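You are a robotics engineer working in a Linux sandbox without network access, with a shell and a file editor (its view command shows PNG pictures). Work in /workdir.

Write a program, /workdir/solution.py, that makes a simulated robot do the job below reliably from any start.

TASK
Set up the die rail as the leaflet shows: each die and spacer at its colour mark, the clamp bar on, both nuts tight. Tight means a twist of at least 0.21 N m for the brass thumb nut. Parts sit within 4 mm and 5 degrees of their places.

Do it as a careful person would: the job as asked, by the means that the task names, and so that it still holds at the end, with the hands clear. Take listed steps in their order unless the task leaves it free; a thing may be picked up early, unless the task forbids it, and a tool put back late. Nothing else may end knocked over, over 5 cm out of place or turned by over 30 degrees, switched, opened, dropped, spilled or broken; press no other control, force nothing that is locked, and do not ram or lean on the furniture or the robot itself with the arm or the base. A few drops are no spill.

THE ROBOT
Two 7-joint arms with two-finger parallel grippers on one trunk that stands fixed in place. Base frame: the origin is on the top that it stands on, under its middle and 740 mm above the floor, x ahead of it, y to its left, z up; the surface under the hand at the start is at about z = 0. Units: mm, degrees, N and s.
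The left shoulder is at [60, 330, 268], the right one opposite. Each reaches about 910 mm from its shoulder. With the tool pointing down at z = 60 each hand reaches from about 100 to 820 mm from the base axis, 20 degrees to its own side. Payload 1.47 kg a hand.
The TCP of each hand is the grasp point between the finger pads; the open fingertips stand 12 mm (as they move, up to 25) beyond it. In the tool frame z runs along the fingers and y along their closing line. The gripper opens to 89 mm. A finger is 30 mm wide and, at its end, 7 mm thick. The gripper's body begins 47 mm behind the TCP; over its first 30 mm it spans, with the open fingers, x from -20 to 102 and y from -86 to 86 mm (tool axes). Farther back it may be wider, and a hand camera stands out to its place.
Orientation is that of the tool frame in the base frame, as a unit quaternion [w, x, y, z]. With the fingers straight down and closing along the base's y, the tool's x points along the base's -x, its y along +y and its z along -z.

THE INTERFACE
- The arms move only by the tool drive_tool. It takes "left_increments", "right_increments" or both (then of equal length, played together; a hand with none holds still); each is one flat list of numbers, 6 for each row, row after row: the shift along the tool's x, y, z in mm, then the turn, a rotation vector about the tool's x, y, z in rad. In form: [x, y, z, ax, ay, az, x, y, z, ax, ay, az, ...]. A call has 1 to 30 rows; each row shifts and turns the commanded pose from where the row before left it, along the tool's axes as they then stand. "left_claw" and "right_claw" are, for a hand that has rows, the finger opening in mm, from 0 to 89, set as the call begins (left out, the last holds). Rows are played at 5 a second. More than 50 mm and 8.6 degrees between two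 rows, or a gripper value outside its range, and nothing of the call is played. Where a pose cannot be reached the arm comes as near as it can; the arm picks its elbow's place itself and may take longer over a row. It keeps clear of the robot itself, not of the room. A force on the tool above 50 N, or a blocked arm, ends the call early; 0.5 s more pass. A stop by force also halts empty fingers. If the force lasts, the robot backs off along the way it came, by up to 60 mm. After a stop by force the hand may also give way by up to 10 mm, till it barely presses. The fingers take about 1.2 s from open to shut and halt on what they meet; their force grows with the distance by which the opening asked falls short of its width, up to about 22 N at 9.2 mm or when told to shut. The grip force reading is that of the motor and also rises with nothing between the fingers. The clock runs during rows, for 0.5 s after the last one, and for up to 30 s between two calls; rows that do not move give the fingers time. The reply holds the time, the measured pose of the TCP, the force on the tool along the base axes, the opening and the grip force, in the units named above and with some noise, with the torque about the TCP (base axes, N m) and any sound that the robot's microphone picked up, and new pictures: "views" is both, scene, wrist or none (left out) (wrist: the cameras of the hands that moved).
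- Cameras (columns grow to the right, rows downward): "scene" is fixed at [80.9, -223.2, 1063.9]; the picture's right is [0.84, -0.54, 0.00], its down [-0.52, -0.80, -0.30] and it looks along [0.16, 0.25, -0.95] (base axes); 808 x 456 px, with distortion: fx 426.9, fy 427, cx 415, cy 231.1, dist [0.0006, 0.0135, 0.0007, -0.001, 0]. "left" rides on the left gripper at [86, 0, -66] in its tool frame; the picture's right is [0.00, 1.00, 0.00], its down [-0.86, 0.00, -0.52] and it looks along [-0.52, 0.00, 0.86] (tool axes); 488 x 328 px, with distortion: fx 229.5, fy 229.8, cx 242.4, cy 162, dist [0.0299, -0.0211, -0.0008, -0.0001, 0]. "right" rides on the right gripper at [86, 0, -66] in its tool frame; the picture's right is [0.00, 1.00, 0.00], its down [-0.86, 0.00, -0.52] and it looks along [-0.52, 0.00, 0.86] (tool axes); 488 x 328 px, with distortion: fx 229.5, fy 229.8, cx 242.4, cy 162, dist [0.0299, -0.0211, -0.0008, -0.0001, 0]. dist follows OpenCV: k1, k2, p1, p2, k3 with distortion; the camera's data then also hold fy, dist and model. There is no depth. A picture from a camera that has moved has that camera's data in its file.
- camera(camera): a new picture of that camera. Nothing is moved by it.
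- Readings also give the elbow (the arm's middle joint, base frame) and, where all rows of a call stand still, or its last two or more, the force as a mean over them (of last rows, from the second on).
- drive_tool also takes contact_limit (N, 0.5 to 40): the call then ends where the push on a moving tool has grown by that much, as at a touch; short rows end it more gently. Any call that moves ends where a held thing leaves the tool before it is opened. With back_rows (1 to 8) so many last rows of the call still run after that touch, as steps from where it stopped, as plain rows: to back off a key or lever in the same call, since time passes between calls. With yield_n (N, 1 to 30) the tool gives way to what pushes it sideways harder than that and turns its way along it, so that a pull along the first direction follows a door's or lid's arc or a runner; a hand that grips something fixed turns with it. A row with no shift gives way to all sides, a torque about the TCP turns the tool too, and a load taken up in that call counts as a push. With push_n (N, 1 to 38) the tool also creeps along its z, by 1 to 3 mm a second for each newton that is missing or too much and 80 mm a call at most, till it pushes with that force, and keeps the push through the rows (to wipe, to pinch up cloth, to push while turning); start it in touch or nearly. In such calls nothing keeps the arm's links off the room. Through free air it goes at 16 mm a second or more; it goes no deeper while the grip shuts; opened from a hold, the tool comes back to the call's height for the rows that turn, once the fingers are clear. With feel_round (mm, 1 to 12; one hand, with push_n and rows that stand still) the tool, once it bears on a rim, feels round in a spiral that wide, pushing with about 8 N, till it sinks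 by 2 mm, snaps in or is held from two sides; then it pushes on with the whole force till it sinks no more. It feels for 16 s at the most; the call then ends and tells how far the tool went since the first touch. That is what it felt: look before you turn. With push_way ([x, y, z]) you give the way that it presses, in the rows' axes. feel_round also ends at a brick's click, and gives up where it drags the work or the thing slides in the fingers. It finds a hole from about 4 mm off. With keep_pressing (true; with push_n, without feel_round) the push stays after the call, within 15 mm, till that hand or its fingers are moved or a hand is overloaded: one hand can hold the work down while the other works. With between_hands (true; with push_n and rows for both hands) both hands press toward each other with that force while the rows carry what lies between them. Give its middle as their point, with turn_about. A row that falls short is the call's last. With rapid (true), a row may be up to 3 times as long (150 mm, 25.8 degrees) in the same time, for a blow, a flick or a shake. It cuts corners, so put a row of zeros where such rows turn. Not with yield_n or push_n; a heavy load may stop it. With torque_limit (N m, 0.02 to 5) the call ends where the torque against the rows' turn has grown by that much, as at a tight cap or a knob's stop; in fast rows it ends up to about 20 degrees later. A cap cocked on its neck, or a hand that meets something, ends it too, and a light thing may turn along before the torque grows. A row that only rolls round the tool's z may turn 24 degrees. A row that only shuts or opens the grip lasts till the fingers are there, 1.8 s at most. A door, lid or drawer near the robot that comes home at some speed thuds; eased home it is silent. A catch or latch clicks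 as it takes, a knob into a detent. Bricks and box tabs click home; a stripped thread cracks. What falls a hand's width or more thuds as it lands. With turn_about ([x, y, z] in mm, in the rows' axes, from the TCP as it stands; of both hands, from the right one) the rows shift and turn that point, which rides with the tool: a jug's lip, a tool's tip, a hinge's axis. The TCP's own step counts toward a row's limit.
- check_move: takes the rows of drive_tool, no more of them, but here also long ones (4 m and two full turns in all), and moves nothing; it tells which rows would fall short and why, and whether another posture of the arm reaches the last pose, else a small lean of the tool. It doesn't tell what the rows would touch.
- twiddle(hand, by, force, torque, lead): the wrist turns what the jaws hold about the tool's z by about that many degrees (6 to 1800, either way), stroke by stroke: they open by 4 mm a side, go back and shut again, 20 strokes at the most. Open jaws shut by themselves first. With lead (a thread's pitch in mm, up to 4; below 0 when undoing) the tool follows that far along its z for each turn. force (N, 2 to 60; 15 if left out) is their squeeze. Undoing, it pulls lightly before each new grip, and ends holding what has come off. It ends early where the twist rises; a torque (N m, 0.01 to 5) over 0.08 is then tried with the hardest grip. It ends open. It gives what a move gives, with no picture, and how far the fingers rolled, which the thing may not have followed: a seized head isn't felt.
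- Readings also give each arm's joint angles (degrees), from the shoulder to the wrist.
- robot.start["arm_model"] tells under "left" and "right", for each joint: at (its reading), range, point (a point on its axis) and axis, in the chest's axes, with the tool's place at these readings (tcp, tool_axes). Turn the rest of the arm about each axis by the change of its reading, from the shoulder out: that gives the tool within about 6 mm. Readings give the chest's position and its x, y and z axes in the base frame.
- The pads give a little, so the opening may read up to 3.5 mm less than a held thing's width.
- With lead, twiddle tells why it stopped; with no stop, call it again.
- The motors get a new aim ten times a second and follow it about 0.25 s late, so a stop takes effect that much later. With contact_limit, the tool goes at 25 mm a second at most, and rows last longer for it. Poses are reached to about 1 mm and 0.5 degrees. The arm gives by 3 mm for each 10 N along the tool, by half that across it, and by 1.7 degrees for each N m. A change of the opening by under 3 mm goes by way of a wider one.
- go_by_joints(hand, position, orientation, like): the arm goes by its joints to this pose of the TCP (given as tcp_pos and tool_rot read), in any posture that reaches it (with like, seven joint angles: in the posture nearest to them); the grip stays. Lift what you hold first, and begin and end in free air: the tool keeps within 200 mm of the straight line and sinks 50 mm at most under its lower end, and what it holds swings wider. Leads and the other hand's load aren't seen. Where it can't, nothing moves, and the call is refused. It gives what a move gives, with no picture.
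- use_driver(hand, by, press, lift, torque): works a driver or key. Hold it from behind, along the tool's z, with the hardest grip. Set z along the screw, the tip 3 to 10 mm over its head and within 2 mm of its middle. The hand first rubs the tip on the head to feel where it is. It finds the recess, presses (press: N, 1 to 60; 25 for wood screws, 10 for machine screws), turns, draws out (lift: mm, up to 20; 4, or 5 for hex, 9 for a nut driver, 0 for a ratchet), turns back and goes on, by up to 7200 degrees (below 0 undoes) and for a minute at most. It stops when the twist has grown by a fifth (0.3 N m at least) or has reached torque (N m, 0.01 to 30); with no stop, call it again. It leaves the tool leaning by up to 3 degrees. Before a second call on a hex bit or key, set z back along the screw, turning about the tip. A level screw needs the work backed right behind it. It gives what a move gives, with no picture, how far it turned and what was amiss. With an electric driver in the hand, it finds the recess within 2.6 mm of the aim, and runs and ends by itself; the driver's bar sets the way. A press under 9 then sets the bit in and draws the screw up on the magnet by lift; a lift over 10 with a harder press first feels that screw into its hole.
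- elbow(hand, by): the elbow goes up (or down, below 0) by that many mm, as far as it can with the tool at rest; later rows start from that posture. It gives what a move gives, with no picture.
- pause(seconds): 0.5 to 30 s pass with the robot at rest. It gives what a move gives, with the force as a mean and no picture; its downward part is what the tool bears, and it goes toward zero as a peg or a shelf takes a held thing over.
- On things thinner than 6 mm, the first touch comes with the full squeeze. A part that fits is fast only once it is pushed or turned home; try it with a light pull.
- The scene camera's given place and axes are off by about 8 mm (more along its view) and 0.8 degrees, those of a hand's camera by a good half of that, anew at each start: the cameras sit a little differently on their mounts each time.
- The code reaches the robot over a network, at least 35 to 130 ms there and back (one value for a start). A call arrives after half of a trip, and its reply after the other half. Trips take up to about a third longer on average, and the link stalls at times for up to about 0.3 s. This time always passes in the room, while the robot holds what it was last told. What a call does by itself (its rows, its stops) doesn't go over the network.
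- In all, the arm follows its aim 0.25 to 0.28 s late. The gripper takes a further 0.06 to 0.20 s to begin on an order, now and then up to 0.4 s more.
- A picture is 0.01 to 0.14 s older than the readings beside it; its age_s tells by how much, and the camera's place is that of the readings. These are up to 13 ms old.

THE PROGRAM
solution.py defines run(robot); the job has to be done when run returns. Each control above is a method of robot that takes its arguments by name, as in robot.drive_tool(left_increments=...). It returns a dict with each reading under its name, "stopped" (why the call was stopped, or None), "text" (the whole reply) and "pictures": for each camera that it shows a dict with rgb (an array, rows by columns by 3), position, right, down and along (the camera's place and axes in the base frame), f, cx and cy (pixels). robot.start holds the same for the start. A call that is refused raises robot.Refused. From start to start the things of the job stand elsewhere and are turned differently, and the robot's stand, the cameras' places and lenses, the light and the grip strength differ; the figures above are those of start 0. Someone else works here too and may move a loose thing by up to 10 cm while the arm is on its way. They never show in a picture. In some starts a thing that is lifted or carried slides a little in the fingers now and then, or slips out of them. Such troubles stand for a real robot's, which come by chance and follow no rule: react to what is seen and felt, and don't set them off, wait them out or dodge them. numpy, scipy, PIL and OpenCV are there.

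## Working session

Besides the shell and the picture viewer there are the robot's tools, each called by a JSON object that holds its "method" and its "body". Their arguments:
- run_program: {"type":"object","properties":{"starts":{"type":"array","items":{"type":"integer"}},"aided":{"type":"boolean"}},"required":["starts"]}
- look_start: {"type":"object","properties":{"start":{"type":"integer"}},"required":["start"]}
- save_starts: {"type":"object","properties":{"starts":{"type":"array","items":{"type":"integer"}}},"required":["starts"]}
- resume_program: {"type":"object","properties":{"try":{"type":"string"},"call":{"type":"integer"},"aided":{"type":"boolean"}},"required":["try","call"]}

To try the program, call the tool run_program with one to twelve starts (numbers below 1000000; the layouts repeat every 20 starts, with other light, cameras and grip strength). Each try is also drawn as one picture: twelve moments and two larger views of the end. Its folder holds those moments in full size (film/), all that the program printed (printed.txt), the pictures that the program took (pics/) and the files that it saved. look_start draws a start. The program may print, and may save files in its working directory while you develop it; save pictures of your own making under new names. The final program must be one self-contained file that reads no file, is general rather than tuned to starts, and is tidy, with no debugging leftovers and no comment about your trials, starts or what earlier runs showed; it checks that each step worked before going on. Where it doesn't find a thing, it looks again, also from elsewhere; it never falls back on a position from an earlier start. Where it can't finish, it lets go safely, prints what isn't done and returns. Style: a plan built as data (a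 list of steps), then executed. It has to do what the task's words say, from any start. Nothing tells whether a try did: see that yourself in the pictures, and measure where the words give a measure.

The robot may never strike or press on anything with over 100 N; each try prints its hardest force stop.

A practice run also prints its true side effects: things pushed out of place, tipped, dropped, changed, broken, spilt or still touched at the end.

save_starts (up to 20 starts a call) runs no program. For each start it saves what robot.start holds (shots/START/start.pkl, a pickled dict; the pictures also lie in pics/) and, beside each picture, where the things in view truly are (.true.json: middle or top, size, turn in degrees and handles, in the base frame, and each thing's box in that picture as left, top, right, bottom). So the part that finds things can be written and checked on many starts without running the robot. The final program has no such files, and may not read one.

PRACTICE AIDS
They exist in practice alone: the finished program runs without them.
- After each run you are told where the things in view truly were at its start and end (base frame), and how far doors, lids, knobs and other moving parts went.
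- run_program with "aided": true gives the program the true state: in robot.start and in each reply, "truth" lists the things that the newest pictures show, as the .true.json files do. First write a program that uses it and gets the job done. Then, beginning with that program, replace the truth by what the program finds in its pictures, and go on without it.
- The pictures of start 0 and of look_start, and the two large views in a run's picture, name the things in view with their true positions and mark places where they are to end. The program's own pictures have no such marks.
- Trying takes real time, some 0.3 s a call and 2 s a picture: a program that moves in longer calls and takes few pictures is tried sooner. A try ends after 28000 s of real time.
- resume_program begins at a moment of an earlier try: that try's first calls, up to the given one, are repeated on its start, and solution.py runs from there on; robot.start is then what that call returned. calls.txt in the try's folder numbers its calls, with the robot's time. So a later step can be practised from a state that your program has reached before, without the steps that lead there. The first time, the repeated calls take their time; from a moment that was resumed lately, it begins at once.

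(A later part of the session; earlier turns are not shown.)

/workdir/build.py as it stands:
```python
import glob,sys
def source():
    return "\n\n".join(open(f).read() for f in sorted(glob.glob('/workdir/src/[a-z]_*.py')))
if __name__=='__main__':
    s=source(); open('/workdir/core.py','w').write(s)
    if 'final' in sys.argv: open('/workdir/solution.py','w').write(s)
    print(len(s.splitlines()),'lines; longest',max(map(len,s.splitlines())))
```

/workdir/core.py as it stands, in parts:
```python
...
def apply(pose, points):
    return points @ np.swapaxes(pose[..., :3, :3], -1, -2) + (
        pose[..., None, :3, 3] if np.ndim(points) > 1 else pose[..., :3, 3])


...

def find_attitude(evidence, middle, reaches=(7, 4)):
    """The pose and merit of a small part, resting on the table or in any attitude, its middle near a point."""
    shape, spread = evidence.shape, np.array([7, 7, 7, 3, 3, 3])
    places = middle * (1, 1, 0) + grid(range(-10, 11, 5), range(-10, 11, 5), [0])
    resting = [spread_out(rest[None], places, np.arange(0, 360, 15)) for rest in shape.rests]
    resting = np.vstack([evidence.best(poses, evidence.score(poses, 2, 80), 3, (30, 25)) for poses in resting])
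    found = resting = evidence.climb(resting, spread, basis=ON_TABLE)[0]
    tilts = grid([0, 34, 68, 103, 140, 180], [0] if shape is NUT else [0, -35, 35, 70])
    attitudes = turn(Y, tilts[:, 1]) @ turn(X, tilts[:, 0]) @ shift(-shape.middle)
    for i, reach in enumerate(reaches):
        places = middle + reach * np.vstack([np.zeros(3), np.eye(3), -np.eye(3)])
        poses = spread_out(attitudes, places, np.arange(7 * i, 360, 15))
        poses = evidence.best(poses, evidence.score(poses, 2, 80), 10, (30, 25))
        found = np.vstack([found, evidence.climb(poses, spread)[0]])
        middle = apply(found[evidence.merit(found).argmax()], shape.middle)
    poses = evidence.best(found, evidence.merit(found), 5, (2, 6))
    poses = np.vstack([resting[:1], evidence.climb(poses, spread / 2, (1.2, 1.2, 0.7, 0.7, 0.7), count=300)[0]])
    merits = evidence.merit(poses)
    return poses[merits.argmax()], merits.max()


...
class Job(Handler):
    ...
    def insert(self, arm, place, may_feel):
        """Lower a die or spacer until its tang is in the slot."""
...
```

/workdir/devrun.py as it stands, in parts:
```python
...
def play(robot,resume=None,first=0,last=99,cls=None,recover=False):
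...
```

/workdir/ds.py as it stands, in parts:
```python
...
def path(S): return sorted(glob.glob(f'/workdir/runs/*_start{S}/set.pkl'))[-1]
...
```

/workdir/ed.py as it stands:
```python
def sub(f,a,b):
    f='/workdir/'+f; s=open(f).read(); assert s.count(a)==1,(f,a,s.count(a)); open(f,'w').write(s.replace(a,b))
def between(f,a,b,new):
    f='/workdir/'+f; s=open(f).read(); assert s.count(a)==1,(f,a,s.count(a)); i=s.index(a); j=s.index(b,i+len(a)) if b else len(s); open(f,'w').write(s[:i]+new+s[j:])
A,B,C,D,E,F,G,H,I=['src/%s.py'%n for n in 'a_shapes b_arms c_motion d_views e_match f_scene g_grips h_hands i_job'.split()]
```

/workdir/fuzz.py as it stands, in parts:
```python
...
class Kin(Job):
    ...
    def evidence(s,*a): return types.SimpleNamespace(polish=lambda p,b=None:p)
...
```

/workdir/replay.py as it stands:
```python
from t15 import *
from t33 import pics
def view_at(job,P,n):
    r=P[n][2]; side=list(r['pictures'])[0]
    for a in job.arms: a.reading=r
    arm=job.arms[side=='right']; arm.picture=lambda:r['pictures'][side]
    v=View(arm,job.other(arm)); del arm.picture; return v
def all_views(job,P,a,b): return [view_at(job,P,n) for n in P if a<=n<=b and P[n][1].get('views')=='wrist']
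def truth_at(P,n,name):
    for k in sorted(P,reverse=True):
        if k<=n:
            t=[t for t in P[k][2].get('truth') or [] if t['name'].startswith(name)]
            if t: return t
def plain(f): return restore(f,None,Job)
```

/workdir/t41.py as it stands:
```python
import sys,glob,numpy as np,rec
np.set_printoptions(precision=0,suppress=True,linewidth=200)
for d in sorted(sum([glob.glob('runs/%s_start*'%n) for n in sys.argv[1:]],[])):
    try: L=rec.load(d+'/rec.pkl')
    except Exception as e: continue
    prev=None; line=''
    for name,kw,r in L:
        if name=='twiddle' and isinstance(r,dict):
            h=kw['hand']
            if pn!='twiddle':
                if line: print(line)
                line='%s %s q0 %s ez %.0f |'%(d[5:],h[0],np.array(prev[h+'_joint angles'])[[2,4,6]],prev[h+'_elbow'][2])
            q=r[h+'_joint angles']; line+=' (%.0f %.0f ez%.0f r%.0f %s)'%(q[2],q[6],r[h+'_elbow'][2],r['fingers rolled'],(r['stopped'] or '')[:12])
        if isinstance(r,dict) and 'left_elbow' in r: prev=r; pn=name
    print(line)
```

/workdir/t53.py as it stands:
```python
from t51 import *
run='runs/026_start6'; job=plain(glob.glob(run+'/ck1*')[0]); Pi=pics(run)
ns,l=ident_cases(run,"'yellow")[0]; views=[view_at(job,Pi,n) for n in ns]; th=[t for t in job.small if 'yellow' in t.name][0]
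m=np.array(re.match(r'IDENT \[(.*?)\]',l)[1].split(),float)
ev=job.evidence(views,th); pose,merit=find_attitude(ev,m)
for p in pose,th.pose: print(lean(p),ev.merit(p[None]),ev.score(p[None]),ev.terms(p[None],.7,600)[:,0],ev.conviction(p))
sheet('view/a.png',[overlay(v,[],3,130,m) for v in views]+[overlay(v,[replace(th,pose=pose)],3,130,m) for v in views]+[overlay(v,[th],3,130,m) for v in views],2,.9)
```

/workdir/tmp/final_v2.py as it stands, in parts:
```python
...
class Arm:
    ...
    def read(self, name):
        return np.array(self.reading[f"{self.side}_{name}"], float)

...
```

View /workdir/view/a.png

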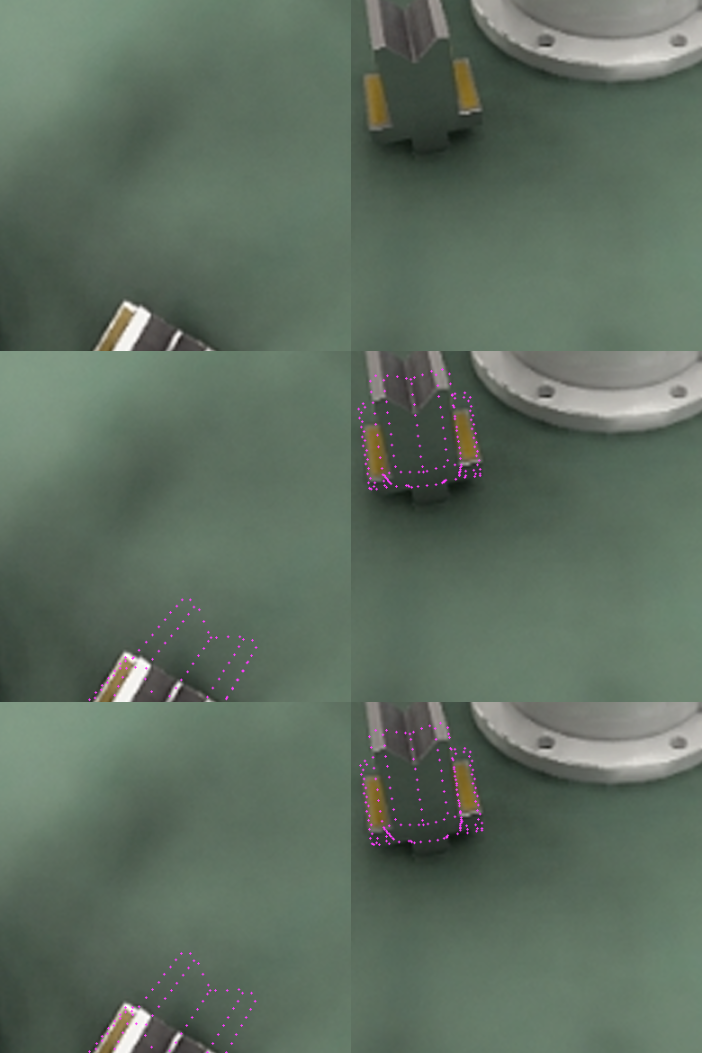

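```bash
cd /workdir; export OMP_NUM_THREADS=1 OPENBLAS_NUM_THREADS=1; cat > e1.py <<'EOF'
from ed import *
sub(E,"def find_attitude(evidence, middle, reaches=(7, 4)):","def find_attitude(evidence, near, may_start_again=True):")
sub(E,"    shape, spread = evidence.shape, np.array([7, 7, 7, 3, 3, 3])\n","    shape, middle, spread = evidence.shape, near, np.array([7, 7, 7, 3, 3, 3])\n")
sub(E,"enumerate(reaches):\n        places","enumerate((7, 4)):\n        places")
sub(E,"""    return poses[merits.argmax()], merits.max()
""","""    results, middle = [(poses[merits.argmax()], merits.max())], apply(poses[merits.argmax()], shape.middle)
    if may_start_again and norm(middle - near) > 15:
        results.append(find_attitude(evidence, middle, False))
    return max(results, key=lambda result: result[1])
""")
EOF
python3 e1.py; python3 build.py; python3 t53.py
timeout 500 python3 fuzz.py "range(2000,2400,2)" > tmp/f0 2>&1 & timeout 500 python3 fuzz.py "range(401,800,2)" > tmp/f1 2>&1; wait; cat tmp/f0 tmp/f1 | cut -d' ' -f1,4 | sort | uniq -c; grep -hv "^OK" tmp/f0 tmp/f1 | cut -c1-260 | head -30
```

```text
1917 lines; longest 120
0.8590979128635443 [5279.41] [5279.41] [4452.39 3301.78  659.21] 1.403153409929883
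37.09709157071886 [2795.87] [2954.58] [4497.34 2411.75  297.24] 0.6080116669831712
      1 FAIL leaflet
     54 OK any
     47 OK body
    102 OK dropped
     42 OK leaflet
    116 OK moved
      1 RETRY dropped
      1 RETRY moved
FAIL 2098 035_start29/ leaflet k4 green die [ 600. -380.   18.] lean 103 27s !no grip on the green die@fetchx8
RETRY 471 035_start32/ dropped k4 green die [190. 216.  26.] lean 0 4s l0>0 c10; !no clear way for the left arm@fetch.carry.hover; r1>0 c9
RETRY 581 034_start14/ moved k6 yellow die [ -37. -220.   26.] lean 0 14s l0>0 c13; !no clear way for the left arm@fetch.take.take; l0>0 c14; !no clear way for the left arm@fetch.take.take; l0>0 c16; l0>0 c3
```

```bash
cd /workdir; cat > solution.py <<'EOF'
import sys; sys.path.insert(0,'/workdir')
from devrun import *
def run(robot): play(robot)
EOF
```

```text
(no output)
```

{"method": "run_program", "body": {"starts": [121,124,208,211,213,215,216,219], "aided": true}}

```text
start 121: the program ran to its end; ended at 1088 s after 459 calls; force stops 0; side effects: none; picture: runs/050_start121/film.png
truly, at the start (base frame, mm): green-marked die middle [294.0, 284.0, 24.0], turned -168.0 degrees; gap spacer middle [341.0, 450.0, 20.0], turned -7.0 degrees; purple-marked die middle [405.0, 466.0, 26.0], turned -42.0 degrees; white-marked die middle [481.0, 226.0, 26.0], turned -44.0 degrees; yellow-marked die middle [220.0, -199.0, 26.0], turned 102.0 degrees; blue-marked die middle [347.0, -265.0, 36.0], turned -90.0 degrees; gap spacer middle [419.0, -365.0, 20.0], turned -7.0 degrees; red-marked die middle [579.0, -243.0, 26.0], turned 65.0 degrees; clamp bar middle [392.0, 80.0, 35.0], turned -82.0 degrees; brass thumb nut middle [473.0, 167.0, 11.0], turned 154.0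 degrees; brass thumb nut middle [477.0, 23.0, 17.0], turned -33.0 degrees; leaflet middle [622.0, 42.0, 133.0], turned -91.0 degrees; bar rest middle [435.0, 55.0, 8.0], turned -90.0 degrees; die block middle [385.0, -265.0, 10.0], turned -90.0 degrees; die block middle [385.0, 346.0, 10.0], turned -90.0 degrees
truly, at the end (base frame, mm): green-marked die middle [325.0, 9.0, 40.0], turned 90.0 degrees; gap spacer middle [325.0, 91.0, 34.0], turned -90.0 degrees; purple-marked die middle [325.0, -91.0, 40.0], turned -90.0 degrees; white-marked die middle [325.0, 119.0, 40.0], turned -90.0 degrees; yellow-marked die middle [325.0, -55.0, 40.0], turned 90.0 degrees; blue-marked die middle [325.0, 161.0, 40.0], turned -90.0 degrees; gap spacer middle [325.0, -24.0, 34.0], turned 90.0 degrees; red-marked die middle [325.0, 51.0, 40.0], turned 90.0 degrees; clamp bar middle [299.0, 40.0, 54.0], turned -90.0 degrees; brass thumb nut middle [299.0, 227.0, 50.0], turned 142.0 degrees; brass thumb nut middle [299.0, -147.0, 50.0], turned -63.0 degrees; die block middle [385.0, 346.0, 10.0], turned -90.0 degrees
done 1232

start 124: the program ran to its end; ended at 1230 s after 569 calls; force stops 0; side effects: none; picture: runs/050_start124/film.png
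truly, at the start (base frame, mm): green-marked die middle [153.0, 168.0, 26.0], turned 138.0 degrees; gap spacer middle [331.0, 302.0, 20.0], turned -115.0 degrees; purple-marked die middle [374.0, 126.0, 25.0], turned 4.0 degrees; white-marked die middle [545.0, 251.0, 13.0], turned -3.0 degrees; yellow-marked die middle [163.0, -260.0, 26.0], turned -35.0 degrees; blue-marked die middle [258.0, -345.0, 26.0], turned 0.0 degrees; gap spacer middle [469.0, -330.0, 19.0], turned -157.0 degrees; red-marked die middle [520.0, -347.0, 18.0], turned 172.0 degrees; clamp bar middle [410.0, -110.0, 36.0], turned -90.0 degrees; brass thumb nut middle [497.0, 13.0, 11.0], turned 89.0 degrees; brass thumb nut middle [487.0, -165.0, 17.0], turned 150.0 degrees; die block middle [386.0, 184.0, 10.0], turned -86.0 degrees; die block middle [380.0, -432.0, 10.0], turned -93.0 degrees; bar rest middle [439.0, -110.0, 8.0], turned -90.0 degrees; leaflet middle [633.0, -107.0, 133.0], turned -91.0 degrees
truly, at the end (base frame, mm): green-marked die middle [325.0, -141.0, 40.0], turned 90.0 degrees; gap spacer middle [325.0, -174.0, 34.0], turned -90.0 degrees; purple-marked die middle [325.0, -241.0, 40.0], turned -90.0 degrees; white-marked die middle [325.0, -31.0, 40.0], turned -90.0 degrees; yellow-marked die middle [325.0, -204.0, 40.0], turned -90.0 degrees; blue-marked die middle [325.0, 11.0, 40.0], turned 90.0 degrees; gap spacer middle [325.0, -59.0, 34.0], turned -90.0 degrees; red-marked die middle [325.0, -99.0, 40.0], turned 90.0 degrees; clamp bar middle [299.0, -111.0, 54.0], turned -90.0 degrees; brass thumb nut middle [299.0, 77.0, 50.0], turned 45.0 degrees; brass thumb nut middle [300.0, -297.0, 50.0], turned 117.0 degrees; die block middle [380.0, -432.0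, 10.0], turned -93.0 degrees
done 1368

start 208: the program ran to its end; ended at 1061 s after 354 calls; force stops 0; side effects: none; picture: runs/050_start208/film.png
truly, at the start (base frame, mm): green-marked die middle [204.0, 180.0, 26.0], turned -44.0 degrees; gap spacer middle [347.0, 183.0, 20.0], turned -153.0 degrees; purple-marked die middle [457.0, 269.0, 36.0], turned -99.0 degrees; white-marked die middle [476.0, 185.0, 26.0], turned 26.0 degrees; yellow-marked die middle [295.0, -430.0, 24.0], turned 18.0 degrees; blue-marked die middle [263.0, -492.0, 26.0], turned 40.0 degrees; gap spacer middle [395.0, -456.0, 20.0], turned -11.0 degrees; red-marked die middle [581.0, -323.0, 26.0], turned 147.0 degrees; clamp bar middle [416.0, -14.0, 36.0], turned -91.0 degrees; brass thumb nut middle [494.0, -40.0, 17.0], turned -109.0 degrees; brass thumb nut middle [469.0, -192.0, 11.0], turned -104.0 degrees; die block middle [385.0, -365.0, 10.0], turned -90.0 degrees; bar rest middle [445.0, -14.0, 8.0], turned -91.0 degrees; leaflet middle [629.0, -60.0, 133.0], turned -90.0 degrees; die block middle [420.0, 275.0, 10.0], turned -99.0 degrees
truly, at the end (base frame, mm): green-marked die middle [325.0, -91.0, 40.0], turned -90.0 degrees; gap spacer middle [325.0, -9.0, 34.0], turned -90.0 degrees; purple-marked die middle [325.0, -191.0, 40.0], turned -90.0 degrees; white-marked die middle [325.0, 19.0, 40.0], turned 90.0 degrees; yellow-marked die middle [325.0, -154.0, 40.0], turned 90.0 degrees; blue-marked die middle [325.0, 61.0, 40.0], turned 90.0 degrees; gap spacer middle [325.0, -124.0, 34.0], turned 90.0 degrees; red-marked die middle [325.0, -49.0, 40.0], turned 90.0 degrees; clamp bar middle [300.0, -59.0, 54.0], turned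 -90.0 degrees; brass thumb nut middle [299.0, 127.0, 50.0], turned -99.0 degrees; brass thumb nut middle [299.0, -247.0, 50.0], turned -158.0 degrees; die block middle [385.0, -365.0, 10.0], turned -90.0 degrees
done 1180

start 211: the program ran to its end; ended at 1092 s after 493 calls; force stops 0; side effects: none; picture: runs/050_start211/film.png
truly, at the start (base frame, mm): green-marked die middle [106.0, 60.0, 26.0], turned 75.0 degrees; gap spacer middle [322.0, 166.0, 20.0], turned -62.0 degrees; purple-marked die middle [348.0, 32.0, 26.0], turned -38.0 degrees; white-marked die middle [464.0, 181.0, 26.0], turned 116.0 degrees; yellow-marked die middle [140.0, -478.0, 26.0], turned -85.0 degrees; blue-marked die middle [414.0, -619.0, 26.0], turned -127.0 degrees; gap spacer middle [386.0, -443.0, 20.0], turned 86.0 degrees; red-marked die middle [477.0, -405.0, 26.0], turned 145.0 degrees; clamp bar middle [410.0, -210.0, 36.0], turned -90.0 degrees; brass thumb nut middle [468.0, -175.0, 17.0], turned -90.0 degrees; brass thumb nut middle [486.0, -239.0, 17.0], turned -55.0 degrees; die block middle [385.0, -515.0, 10.0], turned -90.0 degrees; die block middle [385.0, 95.0, 10.0], turned -90.0 degrees; bar rest middle [439.0, -210.0, 8.0], turned -90.0 degrees; leaflet middle [629.0, -210.0, 133.0], turned -90.0 degrees
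truly, at the end (base frame, mm): green-marked die middle [325.0, -241.0, 40.0], turned 90.0 degrees; gap spacer middle [325.0, -274.0, 34.0], turned -90.0 degrees; purple-marked die middle [325.0, -341.0, 40.0], turned -90.0 degrees; white-marked die middle [325.0, -131.0, 40.0], turned 90.0 degrees; yellow-marked die middle [325.0, -304.0, 40.0], turned -90.0 degrees; blue-marked die middle [325.0, -89.0, 40.0], turned -90.0 degrees; gap spacer middle [325.0, -159.0, 34.0], turned 90.0 degrees; red-marked die middle [325.0, -199.0, 40.0], turned -90.0 degrees; clamp bar middle [298.0, -209.0, 54.0], turned -90.0 degrees; brass thumb nut middle [299.0, -23.0, 50.0], turned -97.0 degrees; brass thumb nut middle [299.0, -397.0, 50.0], turned -59.0 degrees; die block middle [385.0, -515.0, 10.0], turned -90.0 degrees
7 seat (6,) trouble: no longer in its place: yellow die
done 1198

start 213: the program ran to its end; ended at 1310 s after 602 calls; force stops 0; side effects: none; picture: runs/050_start213/film.png
truly, at the start (base frame, mm): green-marked die middle [152.0, 153.0, 26.0], turned -88.0 degrees; gap spacer middle [330.0, 302.0, 30.0], turned -89.0 degrees; purple-marked die middle [339.0, 419.0, 26.0], turned -146.0 degrees; white-marked die middle [588.0, 269.0, 26.0], turned -173.0 degrees; yellow-marked die middle [166.0, -268.0, 26.0], turned -42.0 degrees; blue-marked die middle [449.0, -255.0, 26.0], turned -5.0 degrees; gap spacer middle [342.0, -463.0, 20.0], turned -126.0 degrees; red-marked die middle [504.0, -409.0, 18.0], turned 173.0 degrees; clamp bar middle [407.0, 27.0, 36.0], turned -95.0 degrees; brass thumb nut middle [498.0, 45.0, 12.0], turned -149.0 degrees; brass thumb nut middle [462.0, -13.0, 17.0], turned -95.0 degrees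; die block middle [368.0, 303.0, 10.0], turned -89.0 degrees; bar rest middle [436.0, 24.0, 8.0], turned -95.0 degrees; die block middle [385.0, -315.0, 10.0], turned -90.0 degrees; leaflet middle [636.0, -16.0, 133.0], turned -91.0 degrees
truly, at the end (base frame, mm): green-marked die middle [325.0, -41.0, 40.0], turned -90.0 degrees; gap spacer middle [325.0, 41.0, 34.0], turned -90.0 degrees; purple-marked die middle [325.0, -141.0, 40.0], turned 90.0 degrees; white-marked die middle [325.0, 69.0, 40.0], turned -90.0 degrees; yellow-marked die middle [325.0, -104.0, 40.0], turned -90.0 degrees; blue-marked die middle [325.0, 111.0, 40.0], turned 90.0 degrees; gap spacer middle [325.0, -74.0, 34.0], turned -90.0 degrees; red-marked die middle [325.0, 1.0, 40.0], turned -90.0 degrees; clamp bar middle [300.0, -11.0, 54.0], turned -90.0 degrees; brass thumb nut middle [299.0, -197.0, 50.0], turned -103.0 degrees; brass thumb nut middle [299.0, 177.0, 50.0], turned -65.0 degrees; die block middle [385.0, -315.0, 10.0], turned -90.0 degrees
4 seat (3,) trouble: no longer in its place: red die
7 seat (6,) trouble: the yellow die slipped out of the fingers
done 1489

start 215: the program ran to its end; ended at 1156 s after 556 calls; force stops 0; side effects: none; picture: runs/050_start215/film.png
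truly, at the start (base frame, mm): green-marked die middle [148.0, 152.0, 26.0], turned -50.0 degrees; gap spacer middle [183.0, 338.0, 20.0], turned 10.0 degrees; purple-marked die middle [279.0, 442.0, 26.0], turned -66.0 degrees; white-marked die middle [440.0, 200.0, 26.0], turned 83.0 degrees; yellow-marked die middle [135.0, -203.0, 26.0], turned -133.0 degrees; blue-marked die middle [306.0, -368.0, 36.0], turned -79.0 degrees; gap spacer middle [380.0, -355.0, 30.0], turned -79.0 degrees; red-marked die middle [453.0, -341.0, 36.0], turned -79.0 degrees; clamp bar middle [418.0, -56.0, 36.0], turned -86.0 degrees; brass thumb nut middle [496.0, 148.0, 11.0], turned -25.0 degrees; brass thumb nut middle [478.0, -87.0, 17.0], turned -86.0 degrees; die block middle [385.0, 295.0, 10.0], turned -90.0 degrees; bar rest middle [447.0, -54.0, 8.0], turned -86.0 degrees; die block middle [343.0, -362.0, 10.0], turned -79.0 degrees; leaflet middle [631.0, -48.0, 133.0], turned -90.0 degrees
truly, at the end (base frame, mm): green-marked die middle [325.0, -41.0, 40.0], turned -90.0 degrees; gap spacer middle [325.0, 41.0, 34.0], turned -90.0 degrees; purple-marked die middle [325.0, -141.0, 40.0], turned -90.0 degrees; white-marked die middle [325.0, 69.0, 40.0], turned 90.0 degrees; yellow-marked die middle [325.0, -104.0, 40.0], turned -90.0 degrees; blue-marked die middle [325.0, 112.0, 40.0], turned -90.0 degrees; gap spacer middle [325.0, -74.0, 34.0], turned -90.0 degrees; red-marked die middle [325.0, 1.0, 40.0], turned -90.0 degrees; clamp bar middle [300.0, -9.0, 54.0], turned -90.0 degrees; brass thumb nut middle [299.0, 177.0, 50.0], turned -2.0 degrees; brass thumb nut middle [299.0, -197.0, 50.0], turned -131.0 degrees; die block middle [342.0, -362.0, 10.0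], turned -79.0 degrees
7 seat (6,) trouble: the yellow die slipped out of the fingers
done 1373

start 216: the program ran to its end; ended at 1206 s after 614 calls; force stops 0; side effects: none; picture: runs/050_start216/film.png
truly, at the start (base frame, mm): green-marked die middle [169.0, 295.0, 26.0], turned -46.0 degrees; gap spacer middle [384.0, 507.0, 20.0], turned -126.0 degrees; purple-marked die middle [509.0, 468.0, 26.0], turned -98.0 degrees; white-marked die middle [575.0, 383.0, 26.0], turned -118.0 degrees; yellow-marked die middle [213.0, -43.0, 26.0], turned 164.0 degrees; blue-marked die middle [293.0, -298.0, 36.0], turned -73.0 degrees; gap spacer middle [385.0, -171.0, 20.0], turned -93.0 degrees; red-marked die middle [467.0, -185.0, 24.0], turned -176.0 degrees; clamp bar middle [409.0, 124.0, 36.0], turned -96.0 degrees; brass thumb nut middle [498.0, 220.0, 11.0], turned 44.0 degrees; brass thumb nut middle [509.0, 157.0, 12.0], turned 95.0 degrees; die block middle [385.0, 395.0, 10.0], turned -90.0 degrees; leaflet middle [635.0, 72.0, 133.0], turned -89.0 degrees; bar rest middle [437.0, 121.0, 8.0], turned -96.0 degrees
truly, at the end (base frame, mm): green-marked die middle [325.0, 59.0, 40.0], turned 90.0 degrees; gap spacer middle [325.0, 26.0, 34.0], turned 90.0 degrees; purple-marked die middle [325.0, -41.0, 40.0], turned 90.0 degrees; white-marked die middle [325.0, 169.0, 40.0], turned -90.0 degrees; yellow-marked die middle [325.0, -4.0, 40.0], turned 90.0 degrees; blue-marked die middle [325.0, 212.0, 40.0], turned -90.0 degrees; gap spacer middle [325.0, 141.0, 34.0], turned -90.0 degrees; red-marked die middle [325.0, 101.0, 40.0], turned 90.0 degrees; clamp bar middle [299.0, 91.0, 54.0], turned -90.0 degrees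; brass thumb nut middle [299.0, 277.0, 50.0], turned 61.0 degrees; brass thumb nut middle [299.0, -97.0, 50.0], turned 134.0 degrees; die block middle [385.0, 395.0, 10.0], turned -90.0 degrees
10 screw_nut (-1,) trouble: the thumb nut slipped out of the fingers
done 1400

start 219: the program ran to its end; ended at 1259 s after 796 calls; force stops 0; side effects: none; picture: runs/050_start219/film.png
truly, at the start (base frame, mm): green-marked die middle [80.0, 203.0, 26.0], turned -157.0 degrees; gap spacer middle [220.0, 275.0, 15.0], turned 87.0 degrees; purple-marked die middle [380.0, 277.0, 24.0], turned -140.0 degrees; white-marked die middle [382.0, 460.0, 26.0], turned -3.0 degrees; yellow-marked die middle [144.0, -137.0, 26.0], turned -80.0 degrees; blue-marked die middle [294.0, -198.0, 24.0], turned -161.0 degrees; gap spacer middle [343.0, -359.0, 20.0], turned -14.0 degrees; red-marked die middle [454.0, -370.0, 26.0], turned -112.0 degrees; clamp bar middle [360.0, 40.0, 36.0], turned -90.0 degrees; brass thumb nut middle [435.0, 54.0, 17.0], turned 58.0 degrees; brass thumb nut middle [413.0, -71.0, 11.0], turned 34.0 degrees; leaflet middle [586.0, 15.0, 133.0], turned -90.0 degrees; die block middle [335.0, -266.0, 10.0], turned -90.0 degrees; bar rest middle [389.0, 40.0, 8.0], turned -90.0 degrees; die block middle [335.0, 345.0, 10.0], turned -90.0 degrees
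truly, at the end (base frame, mm): green-marked die middle [275.0, 9.0, 40.0], turned -90.0 degrees; gap spacer middle [275.0, -24.0, 34.0], turned 90.0 degrees; purple-marked die middle [275.0, -91.0, 40.0], turned -90.0 degrees; white-marked die middle [275.0, 119.0, 40.0], turned 90.0 degrees; yellow-marked die middle [275.0, -54.0, 40.0], turned 90.0 degrees; blue-marked die middle [275.0, 161.0, 40.0], turned -90.0 degrees; gap spacer middle [275.0, 91.0, 34.0], turned 90.0 degrees; red-marked die middle [275.0, 51.0, 40.0], turned -90.0 degrees; clamp bar middle [249.0, 39.0, 54.0], turned -90.0 degrees; brass thumb nut middle [249.0, 227.0, 50.0], turned 65.0 degrees; brass thumb nut middle [249.0, -147.0, 50.0], turned -32.0 degrees; die block middle [335.0, 345.0, 10.0], turned -90.0 degrees
done 1422
```

```bash
cd /workdir; export OMP_NUM_THREADS=1 OPENBLAS_NUM_THREADS=1; grep -h "^leaflet" runs/050*/log.txt; python3 t41.py 050 | cut -c1-220; grep -hE "^(SEATED)" runs/050*/log.txt | awk -F'[][]' '{print $2}' | awk '{print $1}' | sort -n | sed -n '1p;$p'; python3 build.py final; python3 -m pyflakes solution.py 2>&1 | head; grep -nE "open\(|pickle|truth|/workdir|start [0-9]|debug|TODO" solution.py; cp solution.py tmp/final_v3.py; md5sum solution.py; diff tmp/final_v2.py solution.py | grep -c '^>'
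```

```text
leaflet at [619.7  42.  132. ] yaw -91.7 lean 0.0 | err [-2.3  0.  -1. ] dyaw -0.7 tilt 0
leaflet at [ 630.6 -107.3  132. ] yaw -90.8 lean 0.0 | err [-2.4 -0.3 -1. ] dyaw 0.2 tilt 0
leaflet at [626.5 -60.4 132. ] yaw -90.0 lean 0.0 | err [-2.5 -0.4 -1. ] dyaw 0.0 tilt 0
leaflet at [ 625.7 -209.7  132. ] yaw -89.8 lean 0.0 | err [-3.3  0.3 -1. ] dyaw 0.2 tilt 0
leaflet at [633.2 -16.7 132. ] yaw -90.8 lean 0.0 | err [-2.8 -0.7 -1. ] dyaw 0.2 tilt 0
leaflet at [628.9 -49.  132. ] yaw -89.7 lean 0.0 | err [-2.1 -1.  -1. ] dyaw 0.3 tilt 0
leaflet at [633.9  72.2 132. ] yaw -89.6 lean 0.0 | err [-1.1  0.2 -1. ] dyaw -0.6 tilt 0
leaflet at [579.9  14.9 132. ] yaw -90.3 lean 0.0 | err [-6.1 -0.1 -1. ] dyaw -0.3 tilt 0
050_start121 r q0 [  3.  -1. -54.] ez 476 | (-10 120 ez476 r720 ) (-5 122 ez476 r720 ) (4 82 ez476 r686 the twist at)
050_start121 l q0 [  5.  -2. -86.] ez 514 | (31 -76 ez512 r720 ) (37 -74 ez506 r720 ) (39 -73 ez504 r720 ) (51 -133 ez487 r56 the twist at)
050_start124 l q0 [  2.   1. -45.] ez 566 | (13 -47 ez564 r720 ) (16 -48 ez562 r720 ) (17 -49 ez563 r720 ) (15 -68 ez564 r11 the twist at)
050_start124 l q0 [ 2. -2.  8.] ez 424 | (40 -157 ez400 r720 ) (42 -157 ez395 r720 ) (42 -157 ez391 r720 ) (16 -10 ez417 r11 the twist at)
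050_start208 l q0 [  2.   0. -78.] ez 564 | (5 -78 ez566 r720 ) (6 -78 ez565 r720 ) (12 -37 ez565 r686 the twist at)
050_start208 l q0 [  3.  -2. -21.] ez 460 | (16 -16 ez453 r720 ) (20 -15 ez453 r720 ) (20 -14 ez452 r700 the twist at)
050_start211 r q0 [ 3. -1. 83.] ez 559 | (18 83 ez560 r720 ) (22 82 ez559 r720 ) (24 37 ez556 r689 the twist at)
050_start211 r q0 [ -1.  -1. -44.] ez 551 | (29 119 ez544 r720 ) (26 121 ez543 r720 ) (26 121 ez549 r720 ) (30 139 ez546 r10 the twist at)
050_start213 r q0 [ 1. -1. 94.] ez 506 | (-1 94 ez506 r720 ) (-2 94 ez507 r720 ) (-2 94 ez509 r720 ) (-4 106 ez504 r2 the twist at)
050_start213 l q0 [ 1. -1. 95.] ez 494 | (35 -69 ez480 r720 ) (35 -69 ez482 r720 ) (36 -69 ez481 r720 ) (38 -85 ez475 r11 the twist at)
050_start215 r q0 [  4.  -3. -53.] ez 503 | (-8 121 ez501 r720 ) (-7 122 ez501 r720 ) (-8 122 ez499 r720 ) (-9 130 ez499 r2 the twist at)
050_start215 l q0 [  2.  -1. -24.] ez 489 | (18 -17 ez488 r720 ) (22 -15 ez487 r720 ) (23 -15 ez484 r720 ) (26 -30 ez481 r11 the twist at)
050_start216 r q0 [  0.  -0. 100.] ez 437 | (0 100 ez437 r720 ) (0 101 ez434 r720 ) (-0 101 ez432 r720 ) (-4 118 ez433 r12 the twist at)
050_start216 l q0 [ 2. -1. 90.] ez 535 | (35 -78 ez527 r720 ) (39 -76 ez530 r720 ) (40 -75 ez527 r720 ) (41 -80 ez528 r55 the twist at)
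050_start219 r q0 [  1.  -0. 102.] ez 483 | (4 103 ez483 r720 ) (5 103 ez485 r720 ) (6 102 ez482 r720 ) (3 117 ez486 r11 the twist at)
050_start219 l q0 [ 3. -2.  9.] ez 525 | (51 -151 ez509 r720 ) (56 -149 ez496 r720 ) (57 -148 ez490 r720 ) (24 22 ez519 r45 the twist at)
-2.2
0.8
1917 lines; longest 120
python3.13: No module named pyflakes
9c9081cbc3abeb0f819642229aca8e1a  solution.py
123
```

```bash
cd /workdir; python3 - <<'EOF'
import ast,re,collections
s=open('solution.py').read(); t=ast.parse(s); words=collections.Counter(re.findall(r'[A-Za-z_]\w*',s))
names=set()
for n in ast.walk(t):
    if isinstance(n,(ast.FunctionDef,ast.ClassDef)): names.add(n.name)
    elif isinstance(n,ast.alias): names.add(n.asname or n.name)
    elif isinstance(n,ast.Name) and isinstance(n.ctx,ast.Store): names.add(n.id)
print([n for n in names if words[n]<2])
EOF
diff tmp/final_v2.py solution.py | grep '^>' | cut -c3-
```

```text
['run']
class Impasse(Trouble):
    """No way was found to go on from here."""


        """The rests, most upright first; one that leans comes with each side that it may lean to."""
        return [[self.grounded(rest @ twin) for twin in self.twins[:None if 1 < lean(rest) < 179 else 1]]
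                for rest in sorted(self.rests, key=lean)]
        self.trail = []                                     # the joint angles at the ends of its swings
        start = self.joints
        self.trail += [start, self.joints]
DETOURS = np.array([(0, 0, 70), (-40, 0, 160), (90, 0, 60), (-170, 0, 90), (30, 130, 110), (30, -130, 110),
                    (-70, 0, 0), (-30, 60, 10), (-30, -60, 10)])
# From the widest way to the tightest: the room wanted round the hand and round the links, and how far the way may cut
# into the body's model, which is a cautious one; the robot also guards itself.
BERTHS = (20, 8, 1.5), (20, 8, 14), (20, 8, 28), (6, 3, 28)
    def sweep_is_clear(self, arm, start, end, cloud, berth):
        for room, wanted, slack in ((self.hand_room(tools, cloud), berth[0], 1.5),
                                    (self.link_room(arm, path), berth[1], 1.5),
                                    (self.body_room(arm, path, cloud, as_is=True), 8, berth[2])):
        if self.sweep_is_clear(arm, arm.joints, joints, cloud, BERTHS[0]):
        vias = np.array([*vias[valid], *arm.trail[-6:], arm.rest_joints])
        rooms = np.c_[self.hand_room(arm.chain.tool(vias), cloud), self.link_room(arm, vias),
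                      self.body_room(arm, vias, cloud, as_is=True)]
        for berth in BERTHS:
            stops = np.array([arm.joints, joints, *vias[(rooms > 0.7 * np.array([*berth[:2], berth[1]])).all(1)]])
            is_clear = lru_cache(None)(lambda a, b: self.sweep_is_clear(arm, stops[a], stops[b], cloud, berth))
        raise Impasse(f"no clear way for the {arm.side} arm")
                window = np.s_[int(top):int(bottom), int(left):int(right)] if corners[:, 2].min() > 1 else np.s_[:, :]
        """The score, lessened where the shape would hang in the air, reach into another thing, or tip over."""
        beside = clearance(self.others, points)
        gap = np.minimum(beside, points[..., 2].min(-1))
        askew = abs(lean(poses)[:, None] - lean(self.shape.rests)).min(1) * (beside > 5)
        return self.score(poses) * (1 - 0.03 * np.clip(abs(gap) - 2, 0, 5) - 0.012 * np.clip(askew - 4, 0, 10))
    poses = poses[np.argsort(-evidence.score(poses, 4, 40))[:2500]]
    poses, everything = poses[np.argsort(-evidence.weighted(poses, 4, 200))[:500]], len(evidence.shape.skin[0])
    poses = evidence.best(poses, evidence.weighted(poses, 4, everything), 8, (30, 8))
        poses = evidence.climb(poses, np.array([0, 0, 2.5, 8, 8, 4]), blurs, basis, everything)[0]
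        poses = evidence.best(poses, evidence.weighted(poses, count=everything), 3, (5, 2))
def find_attitude(evidence, near, may_start_again=True):
    shape, middle, spread = evidence.shape, near, np.array([7, 7, 7, 3, 3, 3])
    for i, reach in enumerate((7, 4)):
    results, middle = [(poses[merits.argmax()], merits.max())], apply(poses[merits.argmax()], shape.middle)
    if may_start_again and norm(middle - near) > 15:
        results.append(find_attitude(evidence, middle, False))
    return max(results, key=lambda result: result[1])
BLANK = 0.75                    # the share of the leaflet that is plain paper
            if evidence.agreement(pose[None])[0] > CONVINCING * (BLANK if thing.shape is LEAFLET else 1):
        if conviction > CONVINCING and (thing.pose is None or self.may_be_at(thing, pose)):
    def may_be_at(self, thing, pose):
        """Whether a known thing may have this pose: it is near its old place, or a look shows that place empty."""
        if norm(apply(pose, thing.shape.middle) - thing.middle) < 1.5 * thing.shape.radius:
            return True
        try:
            return self.is_gone(thing, self.look_closely(thing.middle))
        except Trouble:
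            return False

        poses = shift(2 * thing.shape.margin * grid([-1, 1], [-1, 1], [0])) @ thing.pose
        area, colours, _ = self.evidence([view], thing).terms(poses, 0.7, 600)
        return ((area > 0.15 * thing.shape.skin[2].sum()) & (colours < -0.05 * area)).all()
AWKWARD, DOUBTFUL = 12.0, 19.0  # the costs of a way that is worth avoiding, and of one that may well fail
NUT_DROP = 5.0                  # fingers that stand a nut on its rim may reach so much lower than it
        across, along, foot_to_top = np.eye(4), turn(Z, 90), turn(X, 90)
        closings = {NUT: [across, foot_to_top], BAR: [across, along]}.get(shape, [across, along, foot_to_top])
        sides = np.linspace(-10, 10, 17 if shape is NUT else 9)
            for side, tip in grid(sides, range(-13, min(21, int(cloud[:, 2].min()) + 46), 3)):
                if area > 260 and half < 33 and np.ptp(skin[touch, 1]) > half:
def passing(tools, width):
    """The tool's poses at a thing, and those above it by which the hand comes and goes."""
    return np.array([tools, raised(backed(tools), gripper(width).cloud), shift(0, 0, CRUISE) @ tools])


    def effort(self, arm, tools, width):
        """For each of the tool's poses at a thing: the arm's joint angles, and how hard it is to work there."""
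        joints, costs = self.reach(arm, tools, gripper(width).cloud, passing(tools, width)[1:], tightest=24)
        for culprit, failed in self.failed:
            unlike = abs(tools - failed)[:, :3]
            costs += (1 + 3 * (culprit is arm)) / np.exp(unlike[..., 3].max(1) / 30 + unlike[..., :3].max((1, 2)))
        return joints, costs

    def way_with(self, thing, grip, width, goals, goal_costs):
        ways, tools = [], tools[free]
        for arm in self.arms:
            if np.isinf(self.effort(arm, tools[:1], width)[1][0]):
            joints, costs = self.effort(arm, tools, width)
            if np.isfinite(costs[0] + costs[i]) and all(map(arm.may_reach, np.vstack(passing(tools[[0, i]], width)))):
                way, roomy = self.way_with(thing, grips.poses[i], grips.widths[i], goals, goal_costs)
        if spots and 45 < lean(rest) < 135:     # it is to be taken up again from the side of its top
            tops = np.degrees(np.arctan2(poses[:, 1, 2], poses[:, 0, 2]))
            tools = shift(apply(poses, thing.shape.middle) + 20 * Z) @ turn(Z, tops) @ turn(Y, 45) @ DOWN
            costs += np.minimum(6, self.effort(arms[0], tools, 30)[1] + 8 - self.site_room(thing, tools, 30)[1])
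    def most_upright(self, thing, arms, way_to):
        """A way_to(goals, costs) onto the open table, in the most upright stance that has a fair one; or None."""
        best = None
        for rests in thing.shape.stances:
            lift = NUT_DROP * (thing.shape is NUT and 80 < lean(rests[0]) < 100)
            sites = [self.free_poses(thing, shift(0, 0, lift) @ rest, arms) for rest in rests]
            ways = [best] + [way_to(goals, costs) for goals, costs in sites if len(goals)]
            best = min(filter(None, ways), key=lambda way: way.cost, default=None)
            if best and best.cost < DOUBTFUL:
                break
        return best

        return self.most_upright(thing, [taker] if lean(thing.pose) > 20 else [taker, server],
                                 lambda goals, costs: self.plan(thing, goals, costs))
        thing, grip = arm.load, inv(arm.hold)

        def way_to(goals, goal_costs):
            openings, room = self.site_room(thing, goals @ grip, arm.width)
            joints, costs = self.effort(arm, goals @ grip, arm.width)
            costs += goal_costs + np.where(room < 1.5, np.inf, 4 / room.clip(1)) + abs(joints - arm.joints).max(1) / 150
            i = costs.argmin()
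            if np.isfinite(costs[i]):
                return Way(costs[i], arm, thing, grip, arm.width, goals[i], (openings[i],) * 2, (joints[i],) * 2)

        if way := self.most_upright(thing, [arm], way_to):
            return way
        raise Impasse(f"no place to put the {thing.name} down")
                try:
                    self.put_on_table(self.plan_set_down(arm))
                except Impasse:
                    self.put_down_here()
                self.forget(self.unload(arm))
```

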